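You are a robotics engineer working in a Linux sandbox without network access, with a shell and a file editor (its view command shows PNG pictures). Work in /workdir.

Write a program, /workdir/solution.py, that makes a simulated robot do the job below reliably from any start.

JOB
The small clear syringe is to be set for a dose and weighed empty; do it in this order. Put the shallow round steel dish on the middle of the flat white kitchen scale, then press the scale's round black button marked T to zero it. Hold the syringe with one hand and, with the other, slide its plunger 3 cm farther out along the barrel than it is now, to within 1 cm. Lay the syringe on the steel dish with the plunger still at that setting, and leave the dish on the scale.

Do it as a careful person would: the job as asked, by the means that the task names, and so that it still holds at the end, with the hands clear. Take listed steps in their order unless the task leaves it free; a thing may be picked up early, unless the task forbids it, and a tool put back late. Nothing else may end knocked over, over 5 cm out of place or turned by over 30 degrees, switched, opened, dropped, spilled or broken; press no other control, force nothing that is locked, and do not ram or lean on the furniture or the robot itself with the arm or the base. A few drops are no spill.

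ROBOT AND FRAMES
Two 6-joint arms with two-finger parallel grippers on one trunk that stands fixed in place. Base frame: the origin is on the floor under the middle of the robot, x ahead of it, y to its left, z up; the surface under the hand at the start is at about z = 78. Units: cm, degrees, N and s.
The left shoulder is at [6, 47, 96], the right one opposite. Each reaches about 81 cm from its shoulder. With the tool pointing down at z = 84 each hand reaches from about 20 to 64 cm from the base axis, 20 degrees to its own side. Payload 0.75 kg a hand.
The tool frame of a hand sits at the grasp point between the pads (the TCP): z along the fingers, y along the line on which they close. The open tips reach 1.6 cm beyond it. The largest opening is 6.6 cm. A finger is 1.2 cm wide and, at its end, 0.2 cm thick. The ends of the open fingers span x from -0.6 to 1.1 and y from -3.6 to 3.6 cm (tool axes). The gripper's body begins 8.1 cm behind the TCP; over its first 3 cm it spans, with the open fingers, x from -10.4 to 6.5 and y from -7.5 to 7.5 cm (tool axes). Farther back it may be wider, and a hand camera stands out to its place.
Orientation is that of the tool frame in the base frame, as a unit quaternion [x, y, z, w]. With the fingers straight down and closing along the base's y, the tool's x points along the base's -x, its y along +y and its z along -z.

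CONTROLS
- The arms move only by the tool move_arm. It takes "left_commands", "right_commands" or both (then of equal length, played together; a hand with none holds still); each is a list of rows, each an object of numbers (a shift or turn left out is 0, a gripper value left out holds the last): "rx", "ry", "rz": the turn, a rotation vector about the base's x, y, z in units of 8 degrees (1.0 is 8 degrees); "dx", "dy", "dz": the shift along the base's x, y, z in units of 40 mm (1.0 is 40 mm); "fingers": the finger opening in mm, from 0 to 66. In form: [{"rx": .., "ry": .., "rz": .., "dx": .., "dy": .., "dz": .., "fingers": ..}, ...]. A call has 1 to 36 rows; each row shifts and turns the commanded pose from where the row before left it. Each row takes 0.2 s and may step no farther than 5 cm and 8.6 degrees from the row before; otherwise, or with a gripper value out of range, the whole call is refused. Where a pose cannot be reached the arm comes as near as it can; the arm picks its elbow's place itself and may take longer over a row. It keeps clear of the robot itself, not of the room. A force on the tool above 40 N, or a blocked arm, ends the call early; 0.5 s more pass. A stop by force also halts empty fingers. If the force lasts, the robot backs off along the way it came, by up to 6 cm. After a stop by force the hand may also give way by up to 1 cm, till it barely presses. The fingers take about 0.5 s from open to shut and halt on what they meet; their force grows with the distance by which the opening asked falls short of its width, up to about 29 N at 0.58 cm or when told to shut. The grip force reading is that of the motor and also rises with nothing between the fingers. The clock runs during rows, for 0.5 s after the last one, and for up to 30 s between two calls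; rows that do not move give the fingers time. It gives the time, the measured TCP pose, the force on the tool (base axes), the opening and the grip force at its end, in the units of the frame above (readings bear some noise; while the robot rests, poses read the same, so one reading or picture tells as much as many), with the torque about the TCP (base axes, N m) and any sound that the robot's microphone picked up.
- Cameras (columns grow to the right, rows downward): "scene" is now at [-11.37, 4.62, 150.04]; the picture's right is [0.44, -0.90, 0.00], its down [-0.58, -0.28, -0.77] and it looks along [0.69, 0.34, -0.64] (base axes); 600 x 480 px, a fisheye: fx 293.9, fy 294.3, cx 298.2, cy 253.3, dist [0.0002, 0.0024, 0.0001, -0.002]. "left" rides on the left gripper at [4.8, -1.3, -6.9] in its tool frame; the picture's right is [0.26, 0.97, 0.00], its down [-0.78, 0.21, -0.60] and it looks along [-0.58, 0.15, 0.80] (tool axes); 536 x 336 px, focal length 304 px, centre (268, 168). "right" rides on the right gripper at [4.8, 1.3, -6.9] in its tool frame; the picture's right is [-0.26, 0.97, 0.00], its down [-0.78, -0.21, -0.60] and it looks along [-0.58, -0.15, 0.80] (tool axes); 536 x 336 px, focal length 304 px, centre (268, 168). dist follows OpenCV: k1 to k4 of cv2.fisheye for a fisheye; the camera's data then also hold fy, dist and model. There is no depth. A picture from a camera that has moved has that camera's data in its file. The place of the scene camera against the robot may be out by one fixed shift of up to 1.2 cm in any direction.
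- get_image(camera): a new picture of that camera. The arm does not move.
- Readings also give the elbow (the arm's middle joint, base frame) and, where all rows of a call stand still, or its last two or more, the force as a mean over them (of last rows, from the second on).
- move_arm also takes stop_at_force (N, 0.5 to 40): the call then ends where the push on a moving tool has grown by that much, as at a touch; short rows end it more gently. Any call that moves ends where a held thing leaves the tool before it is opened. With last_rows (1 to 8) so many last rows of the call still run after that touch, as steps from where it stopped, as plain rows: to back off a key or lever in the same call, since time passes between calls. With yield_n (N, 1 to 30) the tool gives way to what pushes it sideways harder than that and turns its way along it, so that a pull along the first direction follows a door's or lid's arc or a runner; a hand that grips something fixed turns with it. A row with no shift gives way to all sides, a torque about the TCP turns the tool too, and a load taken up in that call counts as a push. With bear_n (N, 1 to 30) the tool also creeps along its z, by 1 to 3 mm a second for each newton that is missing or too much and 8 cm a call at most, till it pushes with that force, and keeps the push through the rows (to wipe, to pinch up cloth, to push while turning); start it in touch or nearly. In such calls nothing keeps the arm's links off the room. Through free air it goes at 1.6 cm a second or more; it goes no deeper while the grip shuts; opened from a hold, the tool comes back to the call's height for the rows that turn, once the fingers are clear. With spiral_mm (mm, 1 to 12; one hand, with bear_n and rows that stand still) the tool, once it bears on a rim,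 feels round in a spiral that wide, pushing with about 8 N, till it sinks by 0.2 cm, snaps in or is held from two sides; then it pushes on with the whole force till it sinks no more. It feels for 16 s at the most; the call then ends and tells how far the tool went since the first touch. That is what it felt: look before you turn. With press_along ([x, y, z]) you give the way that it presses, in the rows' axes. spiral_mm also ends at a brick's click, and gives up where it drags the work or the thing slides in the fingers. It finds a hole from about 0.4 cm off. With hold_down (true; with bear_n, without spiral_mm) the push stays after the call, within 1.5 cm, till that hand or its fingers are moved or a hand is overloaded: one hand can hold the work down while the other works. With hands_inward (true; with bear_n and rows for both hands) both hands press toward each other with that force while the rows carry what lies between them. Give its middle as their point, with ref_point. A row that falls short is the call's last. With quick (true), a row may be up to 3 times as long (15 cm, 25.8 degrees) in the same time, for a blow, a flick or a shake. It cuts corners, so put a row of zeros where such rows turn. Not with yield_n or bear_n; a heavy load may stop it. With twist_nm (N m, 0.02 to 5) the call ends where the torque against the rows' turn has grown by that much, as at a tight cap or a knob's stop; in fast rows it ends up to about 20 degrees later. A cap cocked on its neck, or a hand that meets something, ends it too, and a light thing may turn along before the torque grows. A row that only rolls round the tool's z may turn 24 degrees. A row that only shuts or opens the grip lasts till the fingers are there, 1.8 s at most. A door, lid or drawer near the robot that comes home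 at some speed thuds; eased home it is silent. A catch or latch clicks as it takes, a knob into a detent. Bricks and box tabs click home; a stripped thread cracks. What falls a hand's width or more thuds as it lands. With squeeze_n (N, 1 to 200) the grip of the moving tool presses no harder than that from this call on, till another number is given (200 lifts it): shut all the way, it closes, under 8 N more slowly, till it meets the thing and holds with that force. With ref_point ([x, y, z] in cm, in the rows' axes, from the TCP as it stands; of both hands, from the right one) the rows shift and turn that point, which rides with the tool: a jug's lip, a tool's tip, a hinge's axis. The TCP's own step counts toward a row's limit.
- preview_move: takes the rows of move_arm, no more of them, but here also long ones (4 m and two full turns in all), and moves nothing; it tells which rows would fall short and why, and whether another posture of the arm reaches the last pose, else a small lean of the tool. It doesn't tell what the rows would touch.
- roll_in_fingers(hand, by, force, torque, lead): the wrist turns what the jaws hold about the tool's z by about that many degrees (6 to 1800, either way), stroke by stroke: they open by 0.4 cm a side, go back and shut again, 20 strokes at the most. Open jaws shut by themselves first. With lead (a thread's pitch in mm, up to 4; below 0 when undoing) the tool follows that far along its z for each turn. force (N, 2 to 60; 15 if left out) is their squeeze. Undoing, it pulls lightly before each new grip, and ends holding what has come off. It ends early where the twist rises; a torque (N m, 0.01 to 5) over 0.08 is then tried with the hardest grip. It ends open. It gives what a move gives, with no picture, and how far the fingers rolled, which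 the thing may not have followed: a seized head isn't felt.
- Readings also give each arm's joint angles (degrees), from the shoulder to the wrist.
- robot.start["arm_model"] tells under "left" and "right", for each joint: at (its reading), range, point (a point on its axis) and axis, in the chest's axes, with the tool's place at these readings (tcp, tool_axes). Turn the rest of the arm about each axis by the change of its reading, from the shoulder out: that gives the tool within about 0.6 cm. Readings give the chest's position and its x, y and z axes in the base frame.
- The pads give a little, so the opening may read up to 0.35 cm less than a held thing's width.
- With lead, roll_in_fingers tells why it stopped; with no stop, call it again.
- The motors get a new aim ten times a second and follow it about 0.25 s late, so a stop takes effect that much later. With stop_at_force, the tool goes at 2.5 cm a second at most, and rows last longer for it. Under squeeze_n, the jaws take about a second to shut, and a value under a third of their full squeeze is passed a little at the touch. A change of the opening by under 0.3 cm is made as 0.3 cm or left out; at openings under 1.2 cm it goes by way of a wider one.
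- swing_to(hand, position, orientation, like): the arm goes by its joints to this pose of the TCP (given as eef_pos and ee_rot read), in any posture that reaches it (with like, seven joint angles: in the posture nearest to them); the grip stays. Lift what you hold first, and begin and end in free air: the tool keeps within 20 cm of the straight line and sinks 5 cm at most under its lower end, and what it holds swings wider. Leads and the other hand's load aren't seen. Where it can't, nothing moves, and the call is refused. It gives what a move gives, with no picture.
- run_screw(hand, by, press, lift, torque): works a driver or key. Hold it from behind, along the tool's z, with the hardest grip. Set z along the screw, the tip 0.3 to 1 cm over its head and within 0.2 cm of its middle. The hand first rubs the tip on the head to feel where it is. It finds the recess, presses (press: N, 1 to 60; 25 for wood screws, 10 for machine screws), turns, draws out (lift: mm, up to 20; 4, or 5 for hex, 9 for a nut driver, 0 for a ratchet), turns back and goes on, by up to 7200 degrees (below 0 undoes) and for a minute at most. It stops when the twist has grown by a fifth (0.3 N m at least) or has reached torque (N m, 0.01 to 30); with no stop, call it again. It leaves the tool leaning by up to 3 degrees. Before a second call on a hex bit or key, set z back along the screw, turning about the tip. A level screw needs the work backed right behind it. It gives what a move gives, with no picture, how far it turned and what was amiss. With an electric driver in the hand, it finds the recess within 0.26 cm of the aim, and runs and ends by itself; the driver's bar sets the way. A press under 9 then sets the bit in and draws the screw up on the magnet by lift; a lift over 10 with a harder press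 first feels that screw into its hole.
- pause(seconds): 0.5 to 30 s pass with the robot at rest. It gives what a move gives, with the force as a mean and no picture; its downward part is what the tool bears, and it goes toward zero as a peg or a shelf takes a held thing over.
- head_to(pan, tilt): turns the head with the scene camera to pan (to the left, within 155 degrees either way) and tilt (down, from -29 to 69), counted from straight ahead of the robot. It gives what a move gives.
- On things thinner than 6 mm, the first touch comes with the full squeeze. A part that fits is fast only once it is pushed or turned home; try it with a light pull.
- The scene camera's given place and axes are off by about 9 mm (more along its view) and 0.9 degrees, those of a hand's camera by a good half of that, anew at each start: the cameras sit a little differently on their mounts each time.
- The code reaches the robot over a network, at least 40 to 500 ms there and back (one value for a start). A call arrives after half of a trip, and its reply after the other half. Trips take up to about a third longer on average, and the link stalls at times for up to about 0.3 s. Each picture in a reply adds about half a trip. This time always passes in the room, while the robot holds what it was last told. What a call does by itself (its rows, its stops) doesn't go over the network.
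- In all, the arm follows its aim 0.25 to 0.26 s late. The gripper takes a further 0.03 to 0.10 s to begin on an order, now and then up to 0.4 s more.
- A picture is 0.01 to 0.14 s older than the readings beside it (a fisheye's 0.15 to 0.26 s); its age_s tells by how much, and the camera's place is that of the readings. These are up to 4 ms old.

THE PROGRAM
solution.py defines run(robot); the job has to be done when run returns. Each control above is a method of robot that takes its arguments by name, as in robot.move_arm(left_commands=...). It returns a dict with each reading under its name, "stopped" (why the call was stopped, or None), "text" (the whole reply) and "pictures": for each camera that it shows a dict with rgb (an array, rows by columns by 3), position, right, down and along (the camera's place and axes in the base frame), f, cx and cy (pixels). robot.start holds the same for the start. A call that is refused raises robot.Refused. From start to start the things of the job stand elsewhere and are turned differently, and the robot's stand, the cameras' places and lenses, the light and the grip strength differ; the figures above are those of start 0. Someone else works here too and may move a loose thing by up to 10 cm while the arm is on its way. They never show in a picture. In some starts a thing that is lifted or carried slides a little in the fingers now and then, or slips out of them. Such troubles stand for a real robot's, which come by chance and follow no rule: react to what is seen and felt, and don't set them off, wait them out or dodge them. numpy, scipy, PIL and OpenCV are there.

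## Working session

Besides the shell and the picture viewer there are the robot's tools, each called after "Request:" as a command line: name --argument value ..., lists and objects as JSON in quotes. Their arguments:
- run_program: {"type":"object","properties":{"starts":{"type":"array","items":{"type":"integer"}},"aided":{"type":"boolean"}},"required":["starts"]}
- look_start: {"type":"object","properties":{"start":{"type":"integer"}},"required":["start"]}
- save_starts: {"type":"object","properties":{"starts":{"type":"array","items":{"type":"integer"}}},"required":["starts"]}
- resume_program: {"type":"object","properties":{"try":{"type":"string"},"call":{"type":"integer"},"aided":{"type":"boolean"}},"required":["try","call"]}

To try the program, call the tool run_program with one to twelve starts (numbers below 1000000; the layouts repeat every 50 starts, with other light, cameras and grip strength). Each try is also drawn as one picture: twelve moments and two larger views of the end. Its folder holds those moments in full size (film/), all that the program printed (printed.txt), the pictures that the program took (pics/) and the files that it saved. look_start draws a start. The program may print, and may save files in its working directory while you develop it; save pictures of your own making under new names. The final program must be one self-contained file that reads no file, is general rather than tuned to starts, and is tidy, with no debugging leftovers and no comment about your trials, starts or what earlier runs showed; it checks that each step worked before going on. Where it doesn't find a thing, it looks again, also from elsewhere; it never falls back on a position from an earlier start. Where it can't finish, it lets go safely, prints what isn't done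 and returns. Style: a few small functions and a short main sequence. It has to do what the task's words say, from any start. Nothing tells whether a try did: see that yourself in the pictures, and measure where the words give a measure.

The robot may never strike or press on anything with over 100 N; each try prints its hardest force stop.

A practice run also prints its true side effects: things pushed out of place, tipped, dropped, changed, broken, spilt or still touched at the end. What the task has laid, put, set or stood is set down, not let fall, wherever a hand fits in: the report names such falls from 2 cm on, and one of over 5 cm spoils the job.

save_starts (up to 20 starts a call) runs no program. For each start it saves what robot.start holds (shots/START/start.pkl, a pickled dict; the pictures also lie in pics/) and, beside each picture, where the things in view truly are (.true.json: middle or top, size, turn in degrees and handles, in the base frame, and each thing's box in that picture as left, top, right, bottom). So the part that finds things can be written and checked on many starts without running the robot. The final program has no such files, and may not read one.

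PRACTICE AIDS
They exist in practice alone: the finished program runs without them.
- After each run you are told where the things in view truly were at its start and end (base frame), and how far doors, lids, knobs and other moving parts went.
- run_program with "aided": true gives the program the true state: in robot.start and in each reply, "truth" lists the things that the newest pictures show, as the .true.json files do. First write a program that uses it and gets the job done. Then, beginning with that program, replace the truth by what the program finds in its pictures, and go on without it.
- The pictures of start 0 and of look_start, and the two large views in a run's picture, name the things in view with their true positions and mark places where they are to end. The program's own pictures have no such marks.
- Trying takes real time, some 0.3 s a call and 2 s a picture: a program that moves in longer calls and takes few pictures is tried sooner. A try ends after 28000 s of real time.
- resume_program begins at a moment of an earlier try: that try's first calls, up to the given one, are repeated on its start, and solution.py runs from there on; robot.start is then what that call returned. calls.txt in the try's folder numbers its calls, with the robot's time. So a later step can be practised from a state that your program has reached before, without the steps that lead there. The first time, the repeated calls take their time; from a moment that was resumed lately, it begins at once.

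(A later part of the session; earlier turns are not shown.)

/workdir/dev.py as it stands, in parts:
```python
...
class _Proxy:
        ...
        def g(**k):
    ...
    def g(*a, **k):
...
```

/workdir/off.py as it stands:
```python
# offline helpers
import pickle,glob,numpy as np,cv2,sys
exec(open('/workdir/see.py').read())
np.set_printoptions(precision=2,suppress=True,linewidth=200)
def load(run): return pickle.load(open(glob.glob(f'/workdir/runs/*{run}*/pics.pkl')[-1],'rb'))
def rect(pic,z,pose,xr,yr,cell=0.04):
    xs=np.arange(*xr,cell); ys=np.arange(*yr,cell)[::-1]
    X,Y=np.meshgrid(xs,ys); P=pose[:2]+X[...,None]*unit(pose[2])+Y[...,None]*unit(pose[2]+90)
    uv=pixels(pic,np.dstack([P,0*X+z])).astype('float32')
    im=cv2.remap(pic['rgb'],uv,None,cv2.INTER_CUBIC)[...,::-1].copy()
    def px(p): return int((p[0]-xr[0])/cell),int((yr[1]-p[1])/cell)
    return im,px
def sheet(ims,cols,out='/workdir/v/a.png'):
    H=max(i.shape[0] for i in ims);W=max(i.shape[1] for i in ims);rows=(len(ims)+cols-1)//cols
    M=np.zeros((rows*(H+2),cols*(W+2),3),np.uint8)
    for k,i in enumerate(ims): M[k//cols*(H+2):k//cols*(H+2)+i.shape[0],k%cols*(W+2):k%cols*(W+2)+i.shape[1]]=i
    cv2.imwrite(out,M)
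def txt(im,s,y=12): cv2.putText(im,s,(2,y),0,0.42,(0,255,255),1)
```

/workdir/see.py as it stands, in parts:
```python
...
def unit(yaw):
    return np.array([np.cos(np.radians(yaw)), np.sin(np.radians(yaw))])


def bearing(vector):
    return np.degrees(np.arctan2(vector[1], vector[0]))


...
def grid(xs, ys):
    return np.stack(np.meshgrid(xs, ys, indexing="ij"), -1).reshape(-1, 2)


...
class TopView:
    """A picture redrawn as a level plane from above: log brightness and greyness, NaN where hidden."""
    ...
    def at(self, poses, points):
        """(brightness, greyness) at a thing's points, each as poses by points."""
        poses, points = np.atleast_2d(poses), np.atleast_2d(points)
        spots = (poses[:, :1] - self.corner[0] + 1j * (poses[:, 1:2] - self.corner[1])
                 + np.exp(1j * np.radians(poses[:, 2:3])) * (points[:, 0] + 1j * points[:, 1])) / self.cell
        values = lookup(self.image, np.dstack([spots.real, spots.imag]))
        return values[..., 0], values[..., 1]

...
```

```bash
cd /workdir && cat > t8.py <<'EOF'
from off import *
def truth_pose(T):
    c=np.array(T['syringe']['centre']); p=np.array(T['syringe plunger']['centre']); yaw=bearing(p-c)
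    return np.r_[p[:2]-4.85*unit(yaw),yaw]
for run in sys.argv[1:]:
  for e in load(run):
    if e['signs']=='syringe_signs' and e['args'][1]==8:
        tp=e['found'][0][0]; z=e['z']; v=TopView(e['pic'],z,tp,15)
        f=lambda pts: np.array([np.nanmedian(x) for x in v.at(tp,pts)])
        print(run,e['call'],'rod',f(grid(np.linspace(.4,8.4,12),[-.4,.4])),'stopper',f(grid([-0.2,-0.6,-1.0],[-.4,.4])),'wood',f(grid(np.linspace(.4,8.4,12),[-1.3,1.3])),'beyond head',f(grid([9.6,10,10.4],[-.4,.4])))
EOF
python3 t8.py 007_start0 007_start1 008_start2 008_start3 008_start4 008_start5 008_start6 008_start7
python3 - <<'EOF'
import pickle,numpy as np
out=[]
for s in range(40):
    S=pickle.load(open(f'/workdir/shots/{s}/start.pkl','rb'))
    for c in ('left','right'):
        rgb=S['pictures'][c]['rgb'].astype(float)+8; g=np.log(rgb[...,2]/rgb[...,0]); l=np.log(rgb.mean(2)/255)
        w=(g<-0.45)&(l>-1.3); wh=(g>-0.3)&(l>-0.7)
        out.append((np.median(g[w]),np.median(l[w]),np.median(g[wh]) if wh.sum()>3000 else np.nan))
print(np.nanpercentile(np.array(out),[0,5,50,95,100],axis=0).round(2))
EOF
```

```text
007_start0 93 rod [-0.31  0.08] stopper [-1.33 -0.07] wood [-0.33 -0.26] beyond head [-0.55 -0.64]
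007_start0 135 rod [-0.49  0.04] stopper [-1.51 -0.11] wood [-0.74 -0.56] beyond head [-0.46 -0.35]
007_start1 95 rod [-0.38  0.04] stopper [-1.38 -0.11] wood [-0.42 -0.34] beyond head [-0.22 -0.19]
007_start1 97 rod [-0.48  0.04] stopper [-1.55 -0.09] wood [-0.43 -0.23] beyond head [-0.39 -0.27]
007_start1 136 rod [-0.44  0.04] stopper [-1.53 -0.1 ] wood [-0.33 -0.22] beyond head [-0.38 -0.38]
007_start1 177 rod [-0.45  0.  ] stopper [-1.43 -0.18] wood [-0.67 -0.56] beyond head [-0.42 -0.37]
008_start2 123 rod [-0.66  0.01] stopper [-1.59 -0.06] wood [-0.81 -0.42] beyond head [-0.99 -0.81]
008_start2 125 rod [-0.75  0.  ] stopper [-1.51 -0.11] wood [-0.84 -0.37] beyond head [-1.04 -0.79]
008_start2 165 rod [-0.67 -0.03] stopper [-1.61 -0.22] wood [-0.89 -0.57] beyond head [-0.69 -0.53]
008_start3 97 rod [-0.34  0.05] stopper [-1.28 -0.02] wood [-0.26 -0.23] beyond head [-0.23 -0.24]
008_start3 135 rod [-0.6  -0.01] stopper [-1.62 -0.2 ] wood [-0.82 -0.68] beyond head [-0.52 -0.39]
008_start4 95 rod [-0.36  0.06] stopper [-1.32  0.  ] wood [-0.28 -0.18] beyond head [-0.8  -0.39]
008_start4 135 rod [-0.28  0.07] stopper [-1.14 -0.01] wood [-0.13 -0.1 ] beyond head [-0.04 -0.1 ]
008_start4 177 rod [-0.47 -0.01] stopper [-1.5  -0.18] wood [-0.78 -0.6 ] beyond head [-0.42 -0.36]
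008_start5 94 rod [-0.29  0.02] stopper [-1.12 -0.06] wood [-0.44 -0.24] beyond head [nan nan]
008_start5 96 rod [-0.38  0.01] stopper [-1.11 -0.06] wood [-0.42 -0.19] beyond head [-0.63 -0.57]
008_start5 137 rod [-0.69 -0.03] stopper [-1.73 -0.24] wood [-1.01 -0.64] beyond head [-0.71 -0.49]
008_start6 92 rod [-0.33  0.1 ] stopper [-1.23  0.06] wood [-0.43 -0.21] beyond head [-0.44 -0.42]
008_start6 133 rod [-0.39  0.08] stopper [-1.53 -0.06] wood [-0.53 -0.43] beyond head [-0.34 -0.35]
008_start7 126 rod [-0.29  0.06] stopper [-1.28 -0.08] wood [-0.4  -0.26] beyond head [-0.39 -0.36]
008_start7 164 rod [-0.45  0.04] stopper [-1.59 -0.12] wood [-0.73 -0.55] beyond head [-0.34 -0.28]
[[-0.85 -0.98 -0.14]
 [-0.83 -0.89 -0.12]
 [-0.7  -0.69 -0.06]
 [-0.59 -0.55 -0.01]
 [-0.55 -0.53  0.03]]/workdir/t8.py:9: RuntimeWarning: All-NaN slice encountered
  f=lambda pts: np.array([np.nanmedian(x) for x in v.at(tp,pts)])
```

```bash
cd /workdir; ls; cat build.sh; wc -l see.py act.py dev.py; cat see.py
```

```text
__pycache__
act.py
act_old.py
an1.py
an2.py
an3.py
an4.py
an5.py
build.sh
collect.py
dev.py
err.py
fing.py
fing2.py
lg.py
map.pkl
mkmap.py
mont.py
mounts.pkl
off.py
pics
pnp.py
runs
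see.py
see_old.py
shots
show.py
solution.py
start0
startposes.pkl
t1.py
t2.py
t3.py
t4.py
t5.py
t6.py
t7.py
t8.py
v
#!/bin/sh
cd /workdir
if [ "$1" = final ]; then cat see.py act.py > solution.py; else cat see.py act.py dev.py > solution.py; fi
python3 -m py_compile solution.py && wc -l solution.py
  306 see.py
  522 act.py
   82 dev.py
  910 total
"""Weigh an empty syringe: dish on the scale, tare, plunger out by 3 cm, syringe on the dish."""
from contextlib import suppress

import cv2
import numpy as np
from scipy.optimize import least_squares
from scipy.spatial.transform import Rotation as Rot

# Lengths are in cm and angles in degrees. A thing's pose is (x, y, yaw).
BENCH = 78.0
SCALE_TOP = BENCH + 1.8
SCALE_HALF = (11.0, 8.5)     # the scale's x runs towards the end with the display
PAN, BUTTON, DISPLAY = (-1.5, 0.0), (8.6, 5.5), (8.6, 0.0)
BUTTON_RADIUS, BUTTON_HEIGHT = 0.93, 0.3
DISH_RADIUS, DISH_HEIGHT = 4.92, 2.35
BARREL_RADIUS = 0.85
HEAD = 9.0                   # the syringe's x runs from the back of the dark stopper to the head
DISH_SLOPE, PINCH_RADIUS = 23, 4.2
MIDDLE, BALANCE = (3.7, 0), (1.5, 0)    # of the plunger; where the barrel is taken
DOSE = 3.0

WORK_MIDDLE, SAFE_LEVEL = (42, -2), BENCH + 10
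WRIST, EASY_REACH, FULL_REACH = 21.5, 56.5, 58.5
OPEN, SQUEEZE = 6.6, 20
STAGE_YAW, HOLD_TILT, PULL_TILT = -90, 22, 30

TIP = np.array([0.3, 0.0, 1.55])    # middle of the fingertips, in tool axes
FINGER = np.array([[-0.74, 0, -1.5], [-0.26, 0, 1.55], [1.0, -0.16, 1.2], [1.2, 1.0, -0.5]])


# ---------------------------------------------------------------- pictures

def unit(yaw):
    return np.array([np.cos(np.radians(yaw)), np.sin(np.radians(yaw))])


def bearing(vector):
    return np.degrees(np.arctan2(vector[1], vector[0]))


def on(pose, point):
    """Base (x, y) of a point given in a thing's own axes."""
    return pose[:2] + point[0] * unit(pose[2]) + point[1] * unit(pose[2] + 90)


def grid(xs, ys):
    return np.stack(np.meshgrid(xs, ys, indexing="ij"), -1).reshape(-1, 2)


def ring(radius, count):
    return radius * unit(np.arange(count) * 360 / count).T


def pixels(picture, points):
    """Where base points lie in a picture."""
    local = (points - picture["position"]) @ picture["axes"]
    flat = local[..., :2] / np.maximum(local[..., 2:], 1e-3)
    if picture.get("model") == "fisheye":
        radius = np.linalg.norm(flat, axis=-1, keepdims=True) + 1e-9
        angle = np.arctan(radius)
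        flat = flat / radius * angle * np.polyval([*picture["dist"][::-1], 1], angle ** 2)
    return flat * [picture["f"], picture.get("fy", picture["f"])] + [picture["cx"] - 0.5, picture["cy"] - 0.5]


def on_plane(picture, spots, z):
    """Base points at height z that these pixels of a hand's picture show."""
    flat = (spots - [picture["cx"] - 0.5, picture["cy"] - 0.5]) / picture["f"]
    rays = np.c_[flat, np.ones(len(flat))] @ picture["axes"].T
    return picture["position"] + rays * (z - picture["position"][2]) / rays[:, 2:]


def lookup(image, spots):
    return cv2.remap(image, spots.astype(np.float32), None, cv2.INTER_LINEAR, borderValue=(np.nan,) * 4)


class TopView:
    """A picture redrawn as a level plane from above: log brightness and greyness, NaN where hidden."""

    def __init__(self, picture, z, centre, half):
        self.cell = 0.2 if picture.get("model") == "fisheye" else 0.06
        self.corner = np.asarray(centre[:2]) - half
        steps = np.arange(0, 2 * half, self.cell)
        x, y = np.meshgrid(self.corner[0] + steps, self.corner[1] + steps)
        rgb = picture["rgb"].astype(np.float32) + 8
        rgb[picture["hidden"]] = np.nan
        rgb = cv2.GaussianBlur(lookup(rgb, pixels(picture, np.dstack([x, y, 0 * x + z]))), (3, 3), 0)
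        self.image = np.log(np.dstack([rgb.mean(2) / 255, rgb[..., 2] / rgb[..., 0]]))

    def at(self, poses, points):
        """(brightness, greyness) at a thing's points, each as poses by points."""
        poses, points = np.atleast_2d(poses), np.atleast_2d(points)
        spots = (poses[:, :1] - self.corner[0] + 1j * (poses[:, 1:2] - self.corner[1])
                 + np.exp(1j * np.radians(poses[:, 2:3])) * (points[:, 0] + 1j * points[:, 1])) / self.cell
        values = lookup(self.image, np.dstack([spots.real, spots.imag]))
        return values[..., 0], values[..., 1]

    def stands_out(self, poses, inner, outer):
        """From -1 to 1: the inner points are grey and differ from the outer ones."""
        (light, grey), (light_out, grey_out) = self.at(poses, inner), self.at(poses, outer)
        both_grey = np.clip((grey_out + 0.35) / 0.15, 0, 1)
        contrast = np.maximum((grey - grey_out) / 0.25, -1 + both_grey) + both_grey * np.abs(light - light_out) / 0.3
        return np.tanh(contrast) * np.clip((grey + 0.55) / 0.3, 0, 1)

    def greyer(self, poses, grey, brown):
        """From -1 to 1: the first points are greyer than the second."""
        return np.tanh((self.at(poses, grey)[1] - self.at(poses, brown)[1]) / 0.15)

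    def darker(self, poses, dark, bright):
        """From -1 to 1: the first points are darker than the second."""
        return np.tanh((self.at(poses, bright)[0] - self.at(poses, dark)[0]) / 0.5)


def scale_signs(view, poses):
    long, wide = SCALE_HALF
    sides, ends = grid(np.linspace(-8.5, 8.5, 10), [-wide, wide]), grid([-long, long], np.linspace(-6, 6, 8))
    edge, out = np.r_[sides, ends], np.r_[np.sign(sides) * [0, 1], np.sign(ends) * [1, 0]]
    return [(0.3, view.stands_out(poses, edge - 0.25 * out, edge + 0.25 * out)),
            (0.4, view.stands_out(poses, edge - 1.2 * out, edge + 1.2 * out)),
            (0.3, view.darker(poses, BUTTON + ring(0.6, 8), BUTTON + ring(1.3, 8)))]


def button_signs(view, poses):
    return [(0.5, view.darker(poses, ring(BUTTON_RADIUS - gap, 16), ring(BUTTON_RADIUS + gap, 16)))
            for gap in (0.1, 0.3)]


def dish_signs(view, poses):
    rim = ring(1, 40)
    return [(0.4, view.stands_out(poses, rim * (DISH_RADIUS - 0.15), rim * (DISH_RADIUS + 0.15))),
            (0.4, view.stands_out(poses, rim * (DISH_RADIUS - 0.5), rim * (DISH_RADIUS + 0.5))),
            (0.2, view.darker(poses, rim[::2] * (DISH_RADIUS - 0.4), rim[::2] * 2))]


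def bar_signs(view, poses):
    """The syringe as the far scene camera shows it: a dim grey bar, about its middle, on plain bench."""
    along = np.linspace(-4.5, 4.5, 10)
    light, grey = view.at(poses, grid(along, [0]))
    dim, greyer, plain = [], [], []
    for side in (-1, 1):
        near, far = view.at(poses, grid(along, [1.5 * side])), view.at(poses, grid(along, [2.8 * side]))
        dim.append(np.tanh((near[0] - light) / 0.2))
        greyer.append(np.tanh((grey - near[1]) / 0.12))
        plain.append(np.exp(-((near[0] - far[0]) / 0.25) ** 2) * (far[0] > -1.6) * (light > -2))
    plain = np.minimum(*plain)
    return [(0.5, np.minimum(*dim) * plain), (0.5, np.minimum(*greyer) * plain)]


def syringe_signs(view, poses):
    """The opaque plunger: an even grey bar with a dark stopper at one end."""
    along, across = np.linspace(0.4, HEAD - 0.6, 12), [-0.4, 0.4]
    rod = np.fmax(*[view.at(poses, grid(along, [y]))[0] for y in across])
    even = np.exp(-((rod - np.roll(rod, 1, axis=1)) / 0.5) ** 2) * np.clip((rod + 1.9) / 0.4, 0, 1)
    even[np.isnan(even) & np.isfinite(rod)] = 1

    def flanks(inner, outer):
        return even * np.minimum(*[view.stands_out(poses, grid(along, [inner * side]), grid(along, [outer * side]))
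                                   for side in (-1, 1)])

    stopper = grid([-0.2, -0.6, -1.0], across)
    behind = view.darker(poses, stopper, stopper * [-1, 1])
    apart = np.fmin(view.stands_out(poses, stopper, stopper * [1, 3.3]), view.stands_out(poses, stopper, stopper - [1.4, 0]))
    head = view.stands_out(poses, grid([HEAD, HEAD - 0.6], across), grid([HEAD + 0.4, HEAD + 0.9], across))
    return [(0.25, flanks(0.35, 1.3)), (0.25, flanks(0.45, 0.9)), (0.15, behind), (0.2, np.minimum(behind, apart)), (0.15, head)]


def barrel_signs(view, poses):
    """The nozzle, the shoulder and the flange, about the place that the stopper has when pushed home."""
    nozzle, wings = np.linspace(-2.6, -1.9, 4), [-1.6, -1.25, 1.25, 1.6]
    return [(0.3, np.minimum(*[view.greyer(poses, grid(nozzle, [0]), grid(nozzle, [side])) for side in (-0.55, 0.55)])),
            (0.1, view.greyer(poses, [-2.6, 0], [-3.05, 0])),
            (0.2, view.greyer(poses, grid([-1.35], [-0.55, 0.55]), grid([-1.9], [-0.55, 0.55]))),
            (0.4, np.minimum(*[view.greyer(poses, grid([7.5], wings), grid([7.5 + way], wings)) for way in (-0.45, 0.45)]))]


def plunger_setting(picture, syringe, z):
    """How far the plunger is out, or None if the barrel doesn't show clearly."""
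    view, settings = TopView(picture, z, syringe, 12), np.arange(-0.3, 5.8, 0.05)
    poses = np.array([[*on(syringe, (-setting, 0)), syringe[2]] for setting in settings])
    scores = sum(weight * np.nan_to_num(values).mean(1) for weight, values in barrel_signs(view, poses))
    best = settings[np.argmax(scores)]
    return best if scores.max() > 0.15 + max(scores[np.abs(settings - best) > 0.6].max(), 0.2) else None


def reads_zero(picture, scale):
    """Whether the display shows just a 0 before its unit; None if it can't be read."""
    view = TopView(picture, SCALE_TOP, on(scale, DISPLAY), 5)
    points = DISPLAY + grid(np.arange(-1.1, 1.1, 0.05), np.arange(-2.8, 2.8, 0.05))
    light = view.at(scale, points)[0].reshape(44, -1)
    if np.isnan(light).any():
        return None
    ink = (light < np.median(light) - 0.45).astype(np.uint8)
    _, labels, boxes, _ = cv2.connectedComponentsWithStats(ink)
    glyphs = sorted((box for box in boxes[1:] if box[4] > 60), key=lambda box: box[0])
    if len(glyphs) != 2:
        return None if len(glyphs) < 2 else False
    left, top, width, height, _ = glyphs[0]
    hole = ink[top + height * 3 // 10:top + height * 7 // 10, left + width // 2]
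    return bool(width < height and not hole.any())


def climb(score, guess, spread):
    """The best-scoring point near a guess, by sampling again and again round the best tries."""
    rng = np.random.default_rng(0)
    tries = np.vstack([guess, guess + np.asarray(spread) * rng.uniform(-1, 1, (300, len(guess)))])
    for _ in range(10):
        best = tries[np.argsort(score(tries))[-30:]]
        tries = np.vstack([best, rng.multivariate_normal(best.mean(0), 2 * np.cov(best.T), 200)])
    return best[-1]


def matches(picture, signs, z, guess, radius, turn, step=(0.4, 5.0)):
    """Poses near a guess that fit a thing's signs, best first, as (pose, fit, share in sight)."""
    view = TopView(picture, z, guess, radius + 15)

    def score(poses):
        return sum(weight * np.nan_to_num(values).mean(1) for weight, values in signs(view, poses))

    offsets = np.arange(-radius, radius + 1e-6, step[0])
    places = guess[:2] + grid(offsets, offsets)
    poses = np.array([np.c_[places, np.full(len(places), guess[2] + yaw)]
                      for yaw in np.arange(-turn, turn + 1e-6, step[1])]).reshape(-1, 3)
    scores = np.concatenate([score(poses[k:k + 20000]) for k in range(0, len(poses), 20000)])
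    found = []
    while len(found) < 4 and scores.max() > 0:
        seed = poses[np.argmax(scores)]
        scores[(np.abs(poses - seed) < [2, 2, 30]).all(1)] = 0
        pose = climb(score, seed, [1.5 * step[0], 1.5 * step[0], min(turn, step[1])])
        sight = sum(weight * np.isfinite(values).mean() for weight, values in signs(view, pose))
        found.append((pose, score(pose)[0] / max(sight, 0.3), sight))
    return sorted(found, key=lambda match: -match[1] * match[2])


def finger_outline(opening):
    """Points round the end of each finger in tool axes, as fingers by corners."""
    return np.array([(FINGER + [0, opening / 2, 0]) * [1, side, 1] for side in (-1, 1)])


def finger_mask(camera, opening):
    """The pixels that the hand's own fingers cover."""
    mask = np.zeros(camera["rgb"].shape[:2], np.uint8)
    for side_end, tip, tip_end, back in pixels(camera, finger_outline(opening)):
        outline = np.int32([tip + 9 * (side_end - tip), tip, tip_end, tip_end + 9 * (back - tip_end)])
        cv2.fillPoly(mask, [outline], 1)
    return cv2.dilate(mask, np.ones((7, 7))) > 0


def camera_shift(camera, pictures, opening):
    """How far the hand's camera sits from its given place (tool axes), from the fingers' outline."""
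    bright = np.max([picture["rgb"].max(2) for picture in pictures], 0).astype(np.float32)
    bright = np.clip((bright - 25) / 60, 0, 1)
    corners = finger_outline(opening)
    share = np.linspace(0.12, 0.88, 8)[:, None]

    def score(shifts, image, gap):
        spots = pixels(camera, corners - shifts[:, None, None])[:, :, :, None]
        edges = np.diff(spots, axis=2)
        out = edges[..., ::-1] * np.array([[-1, 1], [1, -1]])[:, None, None]
        out *= gap / np.linalg.norm(out, axis=-1, keepdims=True)
        spots = spots[:, :, :-1] + share * edges
        outside, inside = (lookup(image, (spots + side * out).reshape(len(shifts), -1, 2)) for side in (1, -1))
        return np.nan_to_num(outside - inside).mean(1)

    shift = np.zeros(3)
    for gap, spread in ((12, 1.5), (5, 0.6), (2, 0.25)):
        image = cv2.GaussianBlur(bright, (0, 0), 0.7 * gap)
        shift = climb(lambda shifts: score(shifts, image, gap), shift, [spread] * 3)
    return shift, score(shift[None], image, gap)[0]


def grain_pairs(first, second):
    """Pixels that show the same spots of the bench's grain in two pictures."""
    features = []
    for picture in (first, second):
        rgb = picture["rgb"]
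        smooth = cv2.blur(rgb, (5, 5)).astype(int)
        wood = (smooth[..., 0] > 1.25 * smooth[..., 2] + 15) & ~picture["hidden"]
        grey = cv2.createCLAHE(3, (4, 4)).apply(cv2.cvtColor(rgb, cv2.COLOR_RGB2GRAY))
        features.append(cv2.SIFT_create(1500, contrastThreshold=0.015).detectAndCompute(
            grey, cv2.erode(wood.astype(np.uint8), np.ones((7, 7)))))
    (keys, marks), (keys2, marks2) = features
    if min(len(keys), len(keys2)) < 20:
        return np.empty((0, 2, 2))
    pairs = np.array([(keys[a.queryIdx].pt, keys2[a.trainIdx].pt)
                      for a, b in cv2.BFMatcher().knnMatch(marks, marks2, k=2) if a.distance < 0.85 * b.distance])
    if len(pairs) < 12:
        return np.empty((0, 2, 2))
    return pairs[cv2.findHomography(pairs[:, 0], pairs[:, 1], cv2.RANSAC, 1.5)[1][:, 0] > 0]


def hand_skew(pictures):
    """The turn from the hand's read to its true attitude: the one that makes the bench level in all views."""
    links = [(a, b, grain_pairs(pictures[a], pictures[b])) for a in range(len(pictures)) for b in range(a)]

    def misfit(values):
        slack = values[4:].reshape(-1, 6)
        views = []
        for picture, own in zip(pictures, slack):
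            turn = Rot.from_rotvec(values[:3] + own[:3], degrees=True)
            views.append(dict(picture, axes=turn.as_matrix() @ picture["axes"],
                              position=picture["tcp"] + own[3:] + turn.apply(picture["position"] - picture["tcp"])))
        errors = [np.arcsinh(pixels(views[b], on_plane(views[a], pairs[:, 0], BENCH + values[3])) - pairs[:, 1])
                  for a, b, pairs in links]
        return np.r_[np.vstack(errors).ravel(), values[:4] / [3, 3, 3, 0.5], (slack / np.repeat([0.3, 0.15], 3)).ravel()]

    values = least_squares(misfit, np.zeros(4 + 6 * len(pictures))).x
    return Rot.from_rotvec(values[:3], degrees=True), sum(len(pairs) for _, _, pairs in links)
```

```bash
cd /workdir; cat act.py
```

```text
# ---------------------------------------------------------------- hands

class Setback(Exception):
    """A step didn't work out and has to be tried again."""


def attitude(yaw, lean):
    """Fingers down, the camera facing along yaw, then the fingers swung towards the level vector lean."""
    return (Rot.from_rotvec([lean[1], -lean[0], 0], degrees=True) * Rot.from_euler("z", yaw, degrees=True)
            * Rot.from_quat([0, 1, 0, 0]))


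def with_axes(picture):
    return dict(picture, position=np.array(picture["position"]), hidden=np.zeros(picture["rgb"].shape[:2], bool),
                axes=np.array([picture["right"], picture["down"], picture["along"]]).T)


class Hand:
    """One arm. Its aim is the commanded fingertips' place, yaw and lean: (x, y, z, yaw, lean x, lean y)."""

    def __init__(self, robot, side):
        self.robot, self.side = robot, side
        self.sign = 1 if side == "left" else -1
        self.shoulder, self.rest = np.array([6.0, 47 * self.sign, 96]), np.array([29.0, 35 * self.sign, 99])
        self.skew, self.shift, self.rise = Rot.identity(), np.zeros(3), 0.0
        self.drag, self.taken_from = 0.0, None
        self.note(robot.start)
        self.sent = tcp, rot = self.read
        self.aim = np.r_[self.tip, bearing(rot.apply([-1, 0, 0])), 0, 0]
        picture = with_axes(robot.start["pictures"][side])
        self.camera = dict(picture, position=rot.inv().apply(picture["position"] - tcp),
                           axes=rot.inv().as_matrix() @ picture["axes"])

    @property
    def tip(self):
        return self.read[0] + (self.skew * self.read[1]).apply(TIP) + [0, 0, self.rise]

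    def note(self, reply):
        self.reply, self.opening = reply, reply[self.side + "_grip_width"]
        self.borne = reply[self.side + "_contact_force"][2]
        self.read = np.array(reply[self.side + "_eef_pos"]), Rot.from_quat(reply[self.side + "_ee_rot"])

    def play(self, rows, **options):
        for first in range(0, len(rows), 36):
            self.note(self.robot.move_arm(**{self.side + "_commands": rows[first:first + 36]}, **options))
            if self.reply["stopped"] or "out of reach" in self.reply["text"]:
                self.sent, self.aim[:3] = self.read, self.tip
                raise Setback(f"the {self.side} hand was stopped: {self.reply['stopped'] or 'out of reach'}")

    def send(self, aim, pace=3.0):
        """Command a straight move, at up to pace cm a row, as far as the arm reaches."""
        while self.stretch(aim[:3], aim[4:]) > FULL_REACH:
            aim[:2] -= 0.1 * unit(self.radial(aim))
        way = aim - self.aim
        count = int(np.ceil(max(np.linalg.norm(way[:3]) / pace, np.abs(way[3:]).sum() / 7, 1)))
        rows = []
        for stop in np.linspace(self.aim, aim, count + 1)[1:]:
            rot = attitude(stop[3], stop[4:])
            tcp, rot = stop[:3] - rot.apply(TIP) - [0, 0, self.rise], self.skew.inv() * rot
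            step = np.r_[(tcp - self.sent[0]) / 4, (rot * self.sent[1].inv()).as_rotvec(degrees=True) / 8]
            parts = int(max(np.linalg.norm(step[:3]), np.linalg.norm(step[3:]))) + 1
            rows += [dict(zip(("dx", "dy", "dz", "rx", "ry", "rz"), map(float, step / parts)))] * parts
            self.sent = tcp, rot
        self.aim = np.array(aim, float)
        self.play(rows)

    def nudge(self, way, pace=1.0):
        self.send(self.aim + [*way, 0, 0, 0], pace)

    def fingers(self, opening, squeeze=200):
        self.play([{"fingers": 10.0 * opening}] * 3, squeeze_n=squeeze)

    def travel(self, tip, yaw, lean=(0, 0)):
        """Take the empty hand to a pose by way of a safe level."""
        if self.tip[2] < SAFE_LEVEL - 1.5:
            self.nudge([0, 0, SAFE_LEVEL + 1 - self.aim[2]], 3)
        self.send(np.r_[tip[:2], max(tip[2], SAFE_LEVEL), yaw, lean])
        if tip[2] < SAFE_LEVEL:
            self.nudge([0, 0, tip[2] - SAFE_LEVEL], 3)
            self.drag = self.borne

    def carry(self, place, yaw, lean, level):
        """Take a held thing to a place, no higher than it has to be."""
        for _ in range(4):
            if self.tip[2] < level - 0.3:
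                self.nudge([0, 0, level - self.tip[2]])
        self.send(np.r_[place[:2], self.aim[2], yaw, lean], 1.5)

    def park(self):
        if np.abs(self.aim[:2] - self.rest[:2]).max() > 1:
            self.travel(self.rest, 0)

    def creep(self, target):
        """Come down on a place in short steps, steering by the readings, since the joints stick."""
        for _ in range(8):
            error = target - self.tip
            if np.linalg.norm(error[:2]) < 0.2 and error[2] > -0.2:
                break
            self.nudge([*error[:2], np.clip(error[2], -1.2, 0)])
        if np.linalg.norm((target - self.tip)[:2]) > 0.6:
            raise Setback(f"the {self.side} hand didn't get to its place")

    def touch(self, target, push=3.0, doubt=1.2):
        """Come down till something near the target's height bears a push beyond the joints' drag, then ease off."""
        self.creep(target + [0, 0, doubt])
        while self.tip[2] > target[2] - doubt:
            height = self.tip[2]
            self.nudge([*0.4 * (target - self.tip)[:2] * (self.borne < self.drag + 1), -0.25], 0.15)
            if self.borne > self.drag + push and height - self.tip[2] < 0.12:
                break
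        height = self.tip[2]
        self.nudge([0, 0, height - 0.1 - self.aim[2]], 0.4)
        if abs(height - target[2]) > doubt:
            raise Setback(f"the {self.side} hand met nothing at the height it expected")
        return height

    def grip(self, place, z, opening, widths):
        """Close on a thing that lies at height z, after feeling for that level; gives the fingertips' height over it."""
        self.fingers(opening)
        lowest = np.abs((self.skew * self.read[1]).as_matrix()[2, :2]) @ [0.6, opening / 2 + 0.1]
        error = z + lowest - self.touch(np.r_[place, z + lowest], doubt=1.3)
        self.fingers(0, SQUEEZE)
        if not widths[0] <= self.opening <= widths[1]:
            raise Setback(f"the {self.side} hand didn't close on the thing")
        self.rise += error
        self.aim[2] += error
        self.taken_from = np.r_[self.tip, self.aim[3:]]
        return self.tip[2] - z

    def let_go(self):
        self.taken_from = None
        self.fingers(min(self.opening + 2.2, OPEN))
        self.nudge([0, 0, 8], 1.5)
        self.fingers(OPEN)

    def radial(self, place):
        return bearing(place[:2] - self.shoulder[:2])

    def stretch(self, tip, lean=(0, 0)):
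        """Distance from the shoulder to the wrist."""
        return np.linalg.norm(tip - attitude(0, lean).apply([0, 0, WRIST]) - self.shoulder)

    def lean_for(self, tip):
        """The least outward lean that brings a place within easy reach, as far as the hand's body allows."""
        leans = np.arange(0, 31, 3)[:, None] * unit(self.radial(tip))
        return next((lean for lean in leans if self.stretch(tip, lean) < EASY_REACH), leans[-1])

    def look(self):
        """A picture from the hand's camera, with the camera's pose corrected."""
        picture = with_axes(self.robot.get_image(camera=self.side)["pictures"][self.side])
        rot = Rot.from_matrix(picture["axes"] @ self.camera["axes"].T)
        tcp = picture["position"] - rot.apply(self.camera["position"]) + [0, 0, self.rise]
        place = self.camera["position"] + self.shift
        return dict(picture, tcp=tcp, position=tcp + (self.skew * rot).apply(place),
                    axes=self.skew.as_matrix() @ picture["axes"],
                    hidden=finger_mask(dict(self.camera, position=place), self.opening))

    def view(self, point, yaw=None, lean=None, gap=12.0):
        """Stand back from a point so that it shows between the open fingertips, and take a picture."""
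        yaw = self.radial(point) if yaw is None else yaw
        lean = self.lean_for(point + gap * np.r_[-0.45 * unit(yaw), 0.9]) if lean is None else lean
        ray = attitude(yaw, lean).apply(TIP - self.camera["position"])
        self.travel(point - gap * ray / np.linalg.norm(ray), yaw, lean)
        return self.look()

    def calibrate(self, place):
        """Learn the camera's seat from the fingers and the hand's true attitude from the bench's grain."""
        pictures = []
        for offset in ((0, 0, 14), (-6, 5, 16), (1, 8, 19), (4, -2, 17), (-4, -4, 14)):
            tip = np.r_[place, BENCH] + offset * np.array([1, self.sign, 1])
            self.travel(tip, self.radial(place), self.lean_for(tip))
            pictures.append(self.look())
            if len(pictures) >= 3:
                shift, outline = camera_shift(self.camera, pictures, self.opening)
                seated = [dict(picture, position=picture["position"] + picture["axes"] @ self.camera["axes"].T @ shift)
                          for picture in pictures]
                skew, spots = hand_skew(seated)
                if outline > 0.4 and spots > 60:
                    break
        self.shift, self.skew = shift, skew


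# ---------------------------------------------------------------- finding things

class Rig:
    """The robot's two hands and what it knows of the job."""

    def __init__(self, robot):
        self.robot = robot
        self.left, self.right = Hand(robot, "left"), Hand(robot, "right")
        self.scale = self.dish = self.syringe = self.setting = None

    def take(self, hand):
        """Make room for one hand."""
        (self.right if hand is self.left else self.left).park()
        return hand

    def scene(self, pan=0, tilt=50):
        self.left.park()
        self.right.park()
        self.robot.head_to(pan=pan, tilt=tilt)
        self.robot.pause(seconds=0.5)
        return with_axes(self.robot.get_image(camera="scene")["pictures"]["scene"])


def guesses(rig, known, signs, z, turn, step):
    """Places worth a close look: where the thing was last, where the scene camera sees its like, then everywhere."""
    if known is not None:
        yield known[:2]
    for pan, tilt in ((0, 50), (-15, 56)):
        for pose, fit, _ in matches(rig.scene(pan, tilt), signs, z, np.r_[WORK_MIDDLE, 0], 28, turn, step)[:3]:
            if fit > 0.2 and pose[0] < 66:
                yield pose[:2]
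    yield from grid([28, 40, 52], [-30, -18, -6, 6, 18])


def inspect(hand, place, signs, z, middle, turn, step, least, gap=12):
    """The thing's pose from a centred close look near a place; None if it isn't there."""
    for _ in range(3):
        found = matches(hand.view(np.r_[place, z], gap=gap), signs, z, np.r_[place, 0], 8, turn, step)
        if not found or found[0][1] < 0.8 * least:
            return None
        pose, fit, sight = found[0]
        if fit > least and sight > 0.6 and np.linalg.norm(on(pose, middle) - place) < 2.5:
            return pose
        place = on(pose, middle)
    return None


def confirm(hand, pose, signs, z, turn, least, radius=1.5):
    """The thing's pose as seen from where the hand is now; a setback if it is no longer there."""
    found = matches(hand.look(), signs, z, pose, radius, turn, (0.25, 4))
    if not found or found[0][1] < least or found[0][2] < 0.15:
        raise Setback("a thing is no longer where it was seen")
    return found[0][0]


def ground(rig, place):
    """Height of what a thing at this place lies on: the scale or the bench."""
    offset = place[:2] - rig.scale[:2]
    inside = np.abs([offset @ unit(rig.scale[2]), offset @ unit(rig.scale[2] + 90)]) < SCALE_HALF
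    return SCALE_TOP if inside.all() else BENCH


def find_scale(rig):
    for place in guesses(rig, rig.scale, scale_signs, SCALE_TOP, 180, (1.2, 8)):
        pose = inspect(rig.take(rig.left), place, scale_signs, SCALE_TOP, (0, 0), 180, (1, 8), 0.65, 24)
        if pose is not None:
            rig.scale = pose
            return
    raise Setback("the scale wasn't found")


def find_dish(rig):
    """Sets the dish's pose, and gives the hand that saw it and can reach it."""
    for place in guesses(rig, rig.dish, dish_signs, BENCH + DISH_HEIGHT, 0, (0.5, 5)):
        hand = rig.take(rig.left if dish_stretch(rig.left, place) < FULL_REACH else rig.right)
        pose = inspect(hand, place, dish_signs, ground(rig, place) + DISH_HEIGHT, (0, 0), 0, (0.3, 5), 0.5)
        if pose is not None:
            rig.dish = pose
            return hand
    raise Setback("the dish wasn't found")


def find_syringe(rig):
    """Sets the syringe's pose, and gives the hand that saw it."""
    known = None if rig.syringe is None else on(rig.syringe, MIDDLE)
    for place in guesses(rig, known, bar_signs, BENCH + BARREL_RADIUS, 90, (0.5, 7.5)):
        hand = rig.take(rig.right if place[1] < 0 else rig.left)
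        pose = inspect(hand, place, syringe_signs, ground(rig, place) + BARREL_RADIUS, MIDDLE, 180, (0.45, 6), 0.65)
        if pose is not None:
            rig.syringe = np.r_[pose[:2], (pose[2] - STAGE_YAW + 180) % 360 - 180 + STAGE_YAW]
            return hand
    raise Setback("the syringe wasn't found")


def bare_spot(rig, outline, cost, thing):
    """The place with most bare bench round an outline, less a cost. The points of thing don't count as taken."""
    picture = rig.scene()
    view = TopView(picture, BENCH, WORK_MIDDLE, 36)
    light = np.nan_to_num(view.image[..., 0], nan=-9)
    taken = ((light < -1.5) | (cv2.morphologyEx(light, cv2.MORPH_BLACKHAT, np.ones((15, 15))) > 0.3)).astype(np.uint8)
    scale = matches(picture, scale_signs, SCALE_TOP, rig.scale, 5, 8, (0.6, 4))
    corner = view.corner + (rig.scale - scale[0][0])[:2] if scale else view.corner
    for point in thing:
        cv2.circle(taken, np.int32((point - corner) / view.cell), int(3.5 / view.cell), 0, -1)
    corners = [on(rig.scale, point) for point in np.array([[1, 1], [1, -1], [-1, -1], [-1, 1]]) * SCALE_HALF]
    cv2.fillPoly(taken, [np.int32((corners - corner) / view.cell)], 1)
    room = cv2.distanceTransform(1 - taken, cv2.DIST_L2, 5) * view.cell
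    places = grid(np.arange(25, 52.0), np.arange(-25, 16.0))
    clearance = np.nan_to_num(lookup(room, (places[:, None] + outline - corner) / view.cell)).min(1)
    return places[np.argmax(np.minimum(clearance, 6) - [cost(np.r_[place, BENCH]) for place in places])]


# ---------------------------------------------------------------- the job

def prepare(rig):
    for hand in (rig.right, rig.left):
        hand.fingers(OPEN)
        rig.take(hand).calibrate(np.array([32, 12 * hand.sign - 4]))


def dish_grip(hand, place):
    """Fingertips' place, yaw and lean that pinch the dish's wall on the side nearest the shoulder."""
    outward = hand.radial(place)
    return place[:2] - PINCH_RADIUS * unit(outward), outward + 90 * hand.sign, DISH_SLOPE * unit(outward)


def dish_stretch(hand, place):
    spot, _, lean = dish_grip(hand, place)
    return hand.stretch(np.r_[spot, BENCH + 3], lean)


def move_dish(rig, hand, goal):
    """Carry the dish by its wall to a place and set it down there."""
    z = ground(rig, rig.dish)
    spot, yaw, lean = dish_grip(hand, rig.dish)
    hand.travel(np.r_[spot, z + 5.5], yaw, lean)
    rig.dish = confirm(hand, rig.dish, dish_signs, z + DISH_HEIGHT, 0, 0.4)
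    held = hand.grip(dish_grip(hand, rig.dish)[0], z, 3.2, (0.12, 0.8))
    rig.dish = np.r_[goal, 0]
    spot, yaw, lean = dish_grip(hand, goal)
    hand.carry(spot, yaw, lean, SCALE_TOP + held + 1.5)
    hand.touch(np.r_[spot, ground(rig, goal) + held])
    hand.let_go()


def place_dish(rig):
    for _ in range(4):
        find_scale(rig)
        hand, goal = find_dish(rig), on(rig.scale, PAN)
        if np.linalg.norm(rig.dish[:2] - goal) < 1.2:
            return
        if dish_stretch(hand, goal) > FULL_REACH:
            goal = bare_spot(rig, ring(3, 8), lambda place: max(dish_stretch(rig.left, place), dish_stretch(hand, place), 54),
                             rig.dish[:2] + ring(3, 8))
        move_dish(rig, hand, goal)
    raise Setback("the dish isn't on the middle of the scale")


def shows_zero(rig):
    for gap in (9, 12):
        zero = reads_zero(rig.take(rig.left).view(np.r_[on(rig.scale, DISPLAY), SCALE_TOP], gap=gap), rig.scale)
        if zero is not None:
            return zero
    raise Setback("the display can't be read")


def tare(rig):
    place_dish(rig)
    hand, z = rig.left, SCALE_TOP + BUTTON_HEIGHT
    for push in (6, 12, 20):
        tip = np.r_[on(rig.scale, BUTTON), z]
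        hand.travel(tip + [0, 0, 3.5], hand.radial(tip), hand.lean_for(tip))
        hand.fingers(0, SQUEEZE)
        tip[:2] = confirm(hand, np.r_[tip[:2], 0], button_signs, z, 0, 0.5)[:2]
        hand.touch(tip, push)
        hand.nudge([0, 0, 6])
        hand.fingers(OPEN)
        if shows_zero(rig):
            return
    raise Setback("the scale doesn't show zero")


def grip_syringe(rig, hand, along, yaw, lean):
    """Close a hand on the lying syringe at a point along it; gives the fingertips' height over its underside."""
    z = ground(rig, on(rig.syringe, MIDDLE))
    hand.travel(np.r_[on(rig.syringe, (along, 0)), z + 4.5], yaw, lean)
    rig.syringe = confirm(hand, rig.syringe, syringe_signs, z + BARREL_RADIUS, 12, 0.5)
    return hand.grip(on(rig.syringe, (along, 0)) + 0.55 * np.tan(np.radians(lean)), z, 3.8, (0.8, 2.1))


def move_syringe(rig, hand, goal, lean):
    """Lay the syringe down in another pose on the bench."""
    start, end = on(rig.syringe, BALANCE), on(goal, BALANCE)
    ways = [(rig.syringe[2] + 180 * half, goal[2] - rig.syringe[2] + 360 * extra)
            for half in range(-3, 4) for extra in (-1, 0, 1)]
    yaw, turn = min(ways, key=lambda way: max(abs(way[0] - hand.radial(start)), abs(sum(way) - hand.radial(end))))
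    held = grip_syringe(rig, hand, BALANCE[0], yaw, lean)
    rig.syringe = goal
    hand.carry(end, yaw + turn, lean, SCALE_TOP + held + 1.5)
    hand.touch(np.r_[end, BENCH + held])
    hand.let_go()


def overreach(rig, spot):
    """By how much the hands would have to stretch to work on a syringe staged with its stopper here."""
    return max(rig.left.stretch(spot, HOLD_TILT * unit(STAGE_YAW)) - 51,
               rig.right.stretch(spot + [*HEAD * unit(STAGE_YAW), 0], -PULL_TILT * unit(STAGE_YAW)) - 50, 0)


def stage_syringe(rig):
    """Bring the syringe to where both hands can work on it, with its plunger towards the right hand."""
    for _ in range(4):
        hand = find_syringe(rig)
        here = np.r_[rig.syringe[:2], ground(rig, on(rig.syringe, MIDDLE))]
        if abs(rig.syringe[2] - STAGE_YAW) < 10 and overreach(rig, here) < 2.5 and here[2] == BENCH:
            return
        lean = hand.lean_for(np.r_[on(rig.syringe, BALANCE), here[2]])
        yaw = rig.syringe[2] if lean.any() else STAGE_YAW    # a leaning hand only fetches it nearer
        along = np.linspace(-4, HEAD + DOSE, 9)[:, None]

        def cost(spot):
            reach = max(hand.stretch(spot) - 53, 0) + (0 if lean.any() else overreach(rig, spot))
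            return reach + 0.05 * np.linalg.norm(spot - here)

        spot = bare_spot(rig, along * unit(yaw), cost, here[:2] + along[:-2] * unit(rig.syringe[2]))
        move_syringe(rig, hand, np.r_[spot, yaw], lean)
    raise Setback("the syringe doesn't lie where both hands reach it")


def measure(rig, z=BENCH + BARREL_RADIUS):
    """Look straight down on the staged syringe: sets its pose, and gives the plunger's setting."""
    hand, yaw = rig.take(rig.right), rig.syringe[2]
    for gap in (11, 14):
        picture = hand.view(np.r_[on(rig.syringe, (1, 0)), z], yaw, -PULL_TILT * unit(yaw), gap)
        found = matches(picture, syringe_signs, z, rig.syringe, 4, 24, (0.4, 4))
        if found and found[0][1] > 0.65:
            rig.syringe = found[0][0]
            setting = plunger_setting(picture, rig.syringe, z)
            if setting is not None:
                return setting
    raise Setback("the plunger's setting can't be seen")


def slide_plunger(rig, by):
    """The left hand holds the barrel while the right one slides the plunger along it."""
    left, right, yaw = rig.left, rig.right, rig.syringe[2]
    right.nudge([*16 * unit(yaw), 0], 3)
    grip_syringe(rig, left, -0.3, yaw + 180, HOLD_TILT * unit(yaw))
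    grip_syringe(rig, right, HEAD - 0.2, yaw, -PULL_TILT * unit(yaw))
    left.note(right.reply)
    way = np.r_[unit(rig.syringe[2]), 0]
    goal = right.tip - left.tip + by * way
    right.nudge([0, 0, 1.0])
    for _ in range(10):
        error = left.tip + goal - right.tip
        if abs(error @ way) < 0.12:
            break
        right.nudge(np.clip(error, -0.8, 0.8), 0.3)
        left.note(right.reply)
    rig.syringe = rig.syringe + by * way
    right.let_go()
    right.nudge(8 * way, 3)
    left.let_go()


def set_dose(rig):
    stage_syringe(rig)
    for _ in range(5):
        setting = measure(rig)
        if rig.setting is None:
            rig.setting = setting + DOSE
        if abs(rig.setting - setting) < 0.4:
            return
        slide_plunger(rig, rig.setting - setting)
    raise Setback("the plunger isn't at its setting")


def lay_syringe(rig):
    """Lay the syringe across the dish's rim."""
    place_dish(rig)
    hand, yaw = rig.left, rig.syringe[2]
    lean, rim = HOLD_TILT * unit(yaw), SCALE_TOP + DISH_HEIGHT
    held = grip_syringe(rig, hand, -0.3, yaw + 180, lean)
    hand.carry(rig.dish, yaw + 180, lean, rim + held + 1.8)
    rig.dish = confirm(hand, rig.dish, dish_signs, rim, 0, 0.3)
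    rig.syringe = np.r_[rig.dish[:2] - 0.25 * unit(yaw), yaw]
    hand.touch(np.r_[on(rig.syringe, (-0.1, 0)), rim + held])
    hand.let_go()


def check_result(rig):
    z = SCALE_TOP + DISH_HEIGHT + 0.75
    picture = rig.left.view(np.r_[rig.dish[:2], z], 0, gap=14)
    found = matches(picture, syringe_signs, z, rig.syringe, 3, 24, (0.4, 4))
    plunger_setting(picture, found[0][0], z)
    matches(picture, dish_signs, z - 0.75, rig.dish, 3, 0, (0.3, 4))
    shows_zero(rig)


def weigh_syringe(rig):
    set_dose(rig)
    lay_syringe(rig)
    check_result(rig)


def recover(rig):
    """Put back whatever is still held, and draw the hands clear."""
    for hand in (rig.right, rig.left):
        with suppress(Setback):
            if hand.taken_from is not None and hand.opening > 0.05 and np.linalg.norm(hand.tip - hand.taken_from[:3]) > 4:
                hand.carry(hand.taken_from, hand.taken_from[3], hand.taken_from[4:], hand.tip[2])
                hand.touch(hand.taken_from[:3])
        with suppress(Setback):
            if hand.opening < OPEN - 0.5:
                hand.let_go()


def attempt(rig, step, tries=4):
    for _ in range(tries):
        try:
            step(rig)
            return True
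        except Setback as setback:
            print("Setback:", setback)
            recover(rig)
    return False


def run(robot):
    rig = Rig(robot)
    steps = [(prepare, "getting the hands ready"), (tare, "dish on the scale and zeroed"),
             (weigh_syringe, "plunger set and syringe on the dish")]
    while steps and attempt(rig, steps[0][0]):
        steps.pop(0)
    with suppress(Setback):
        rig.right.park()
        rig.left.park()
    print("Not done: " + "; ".join(name for _, name in steps) if steps else "Done.")
```

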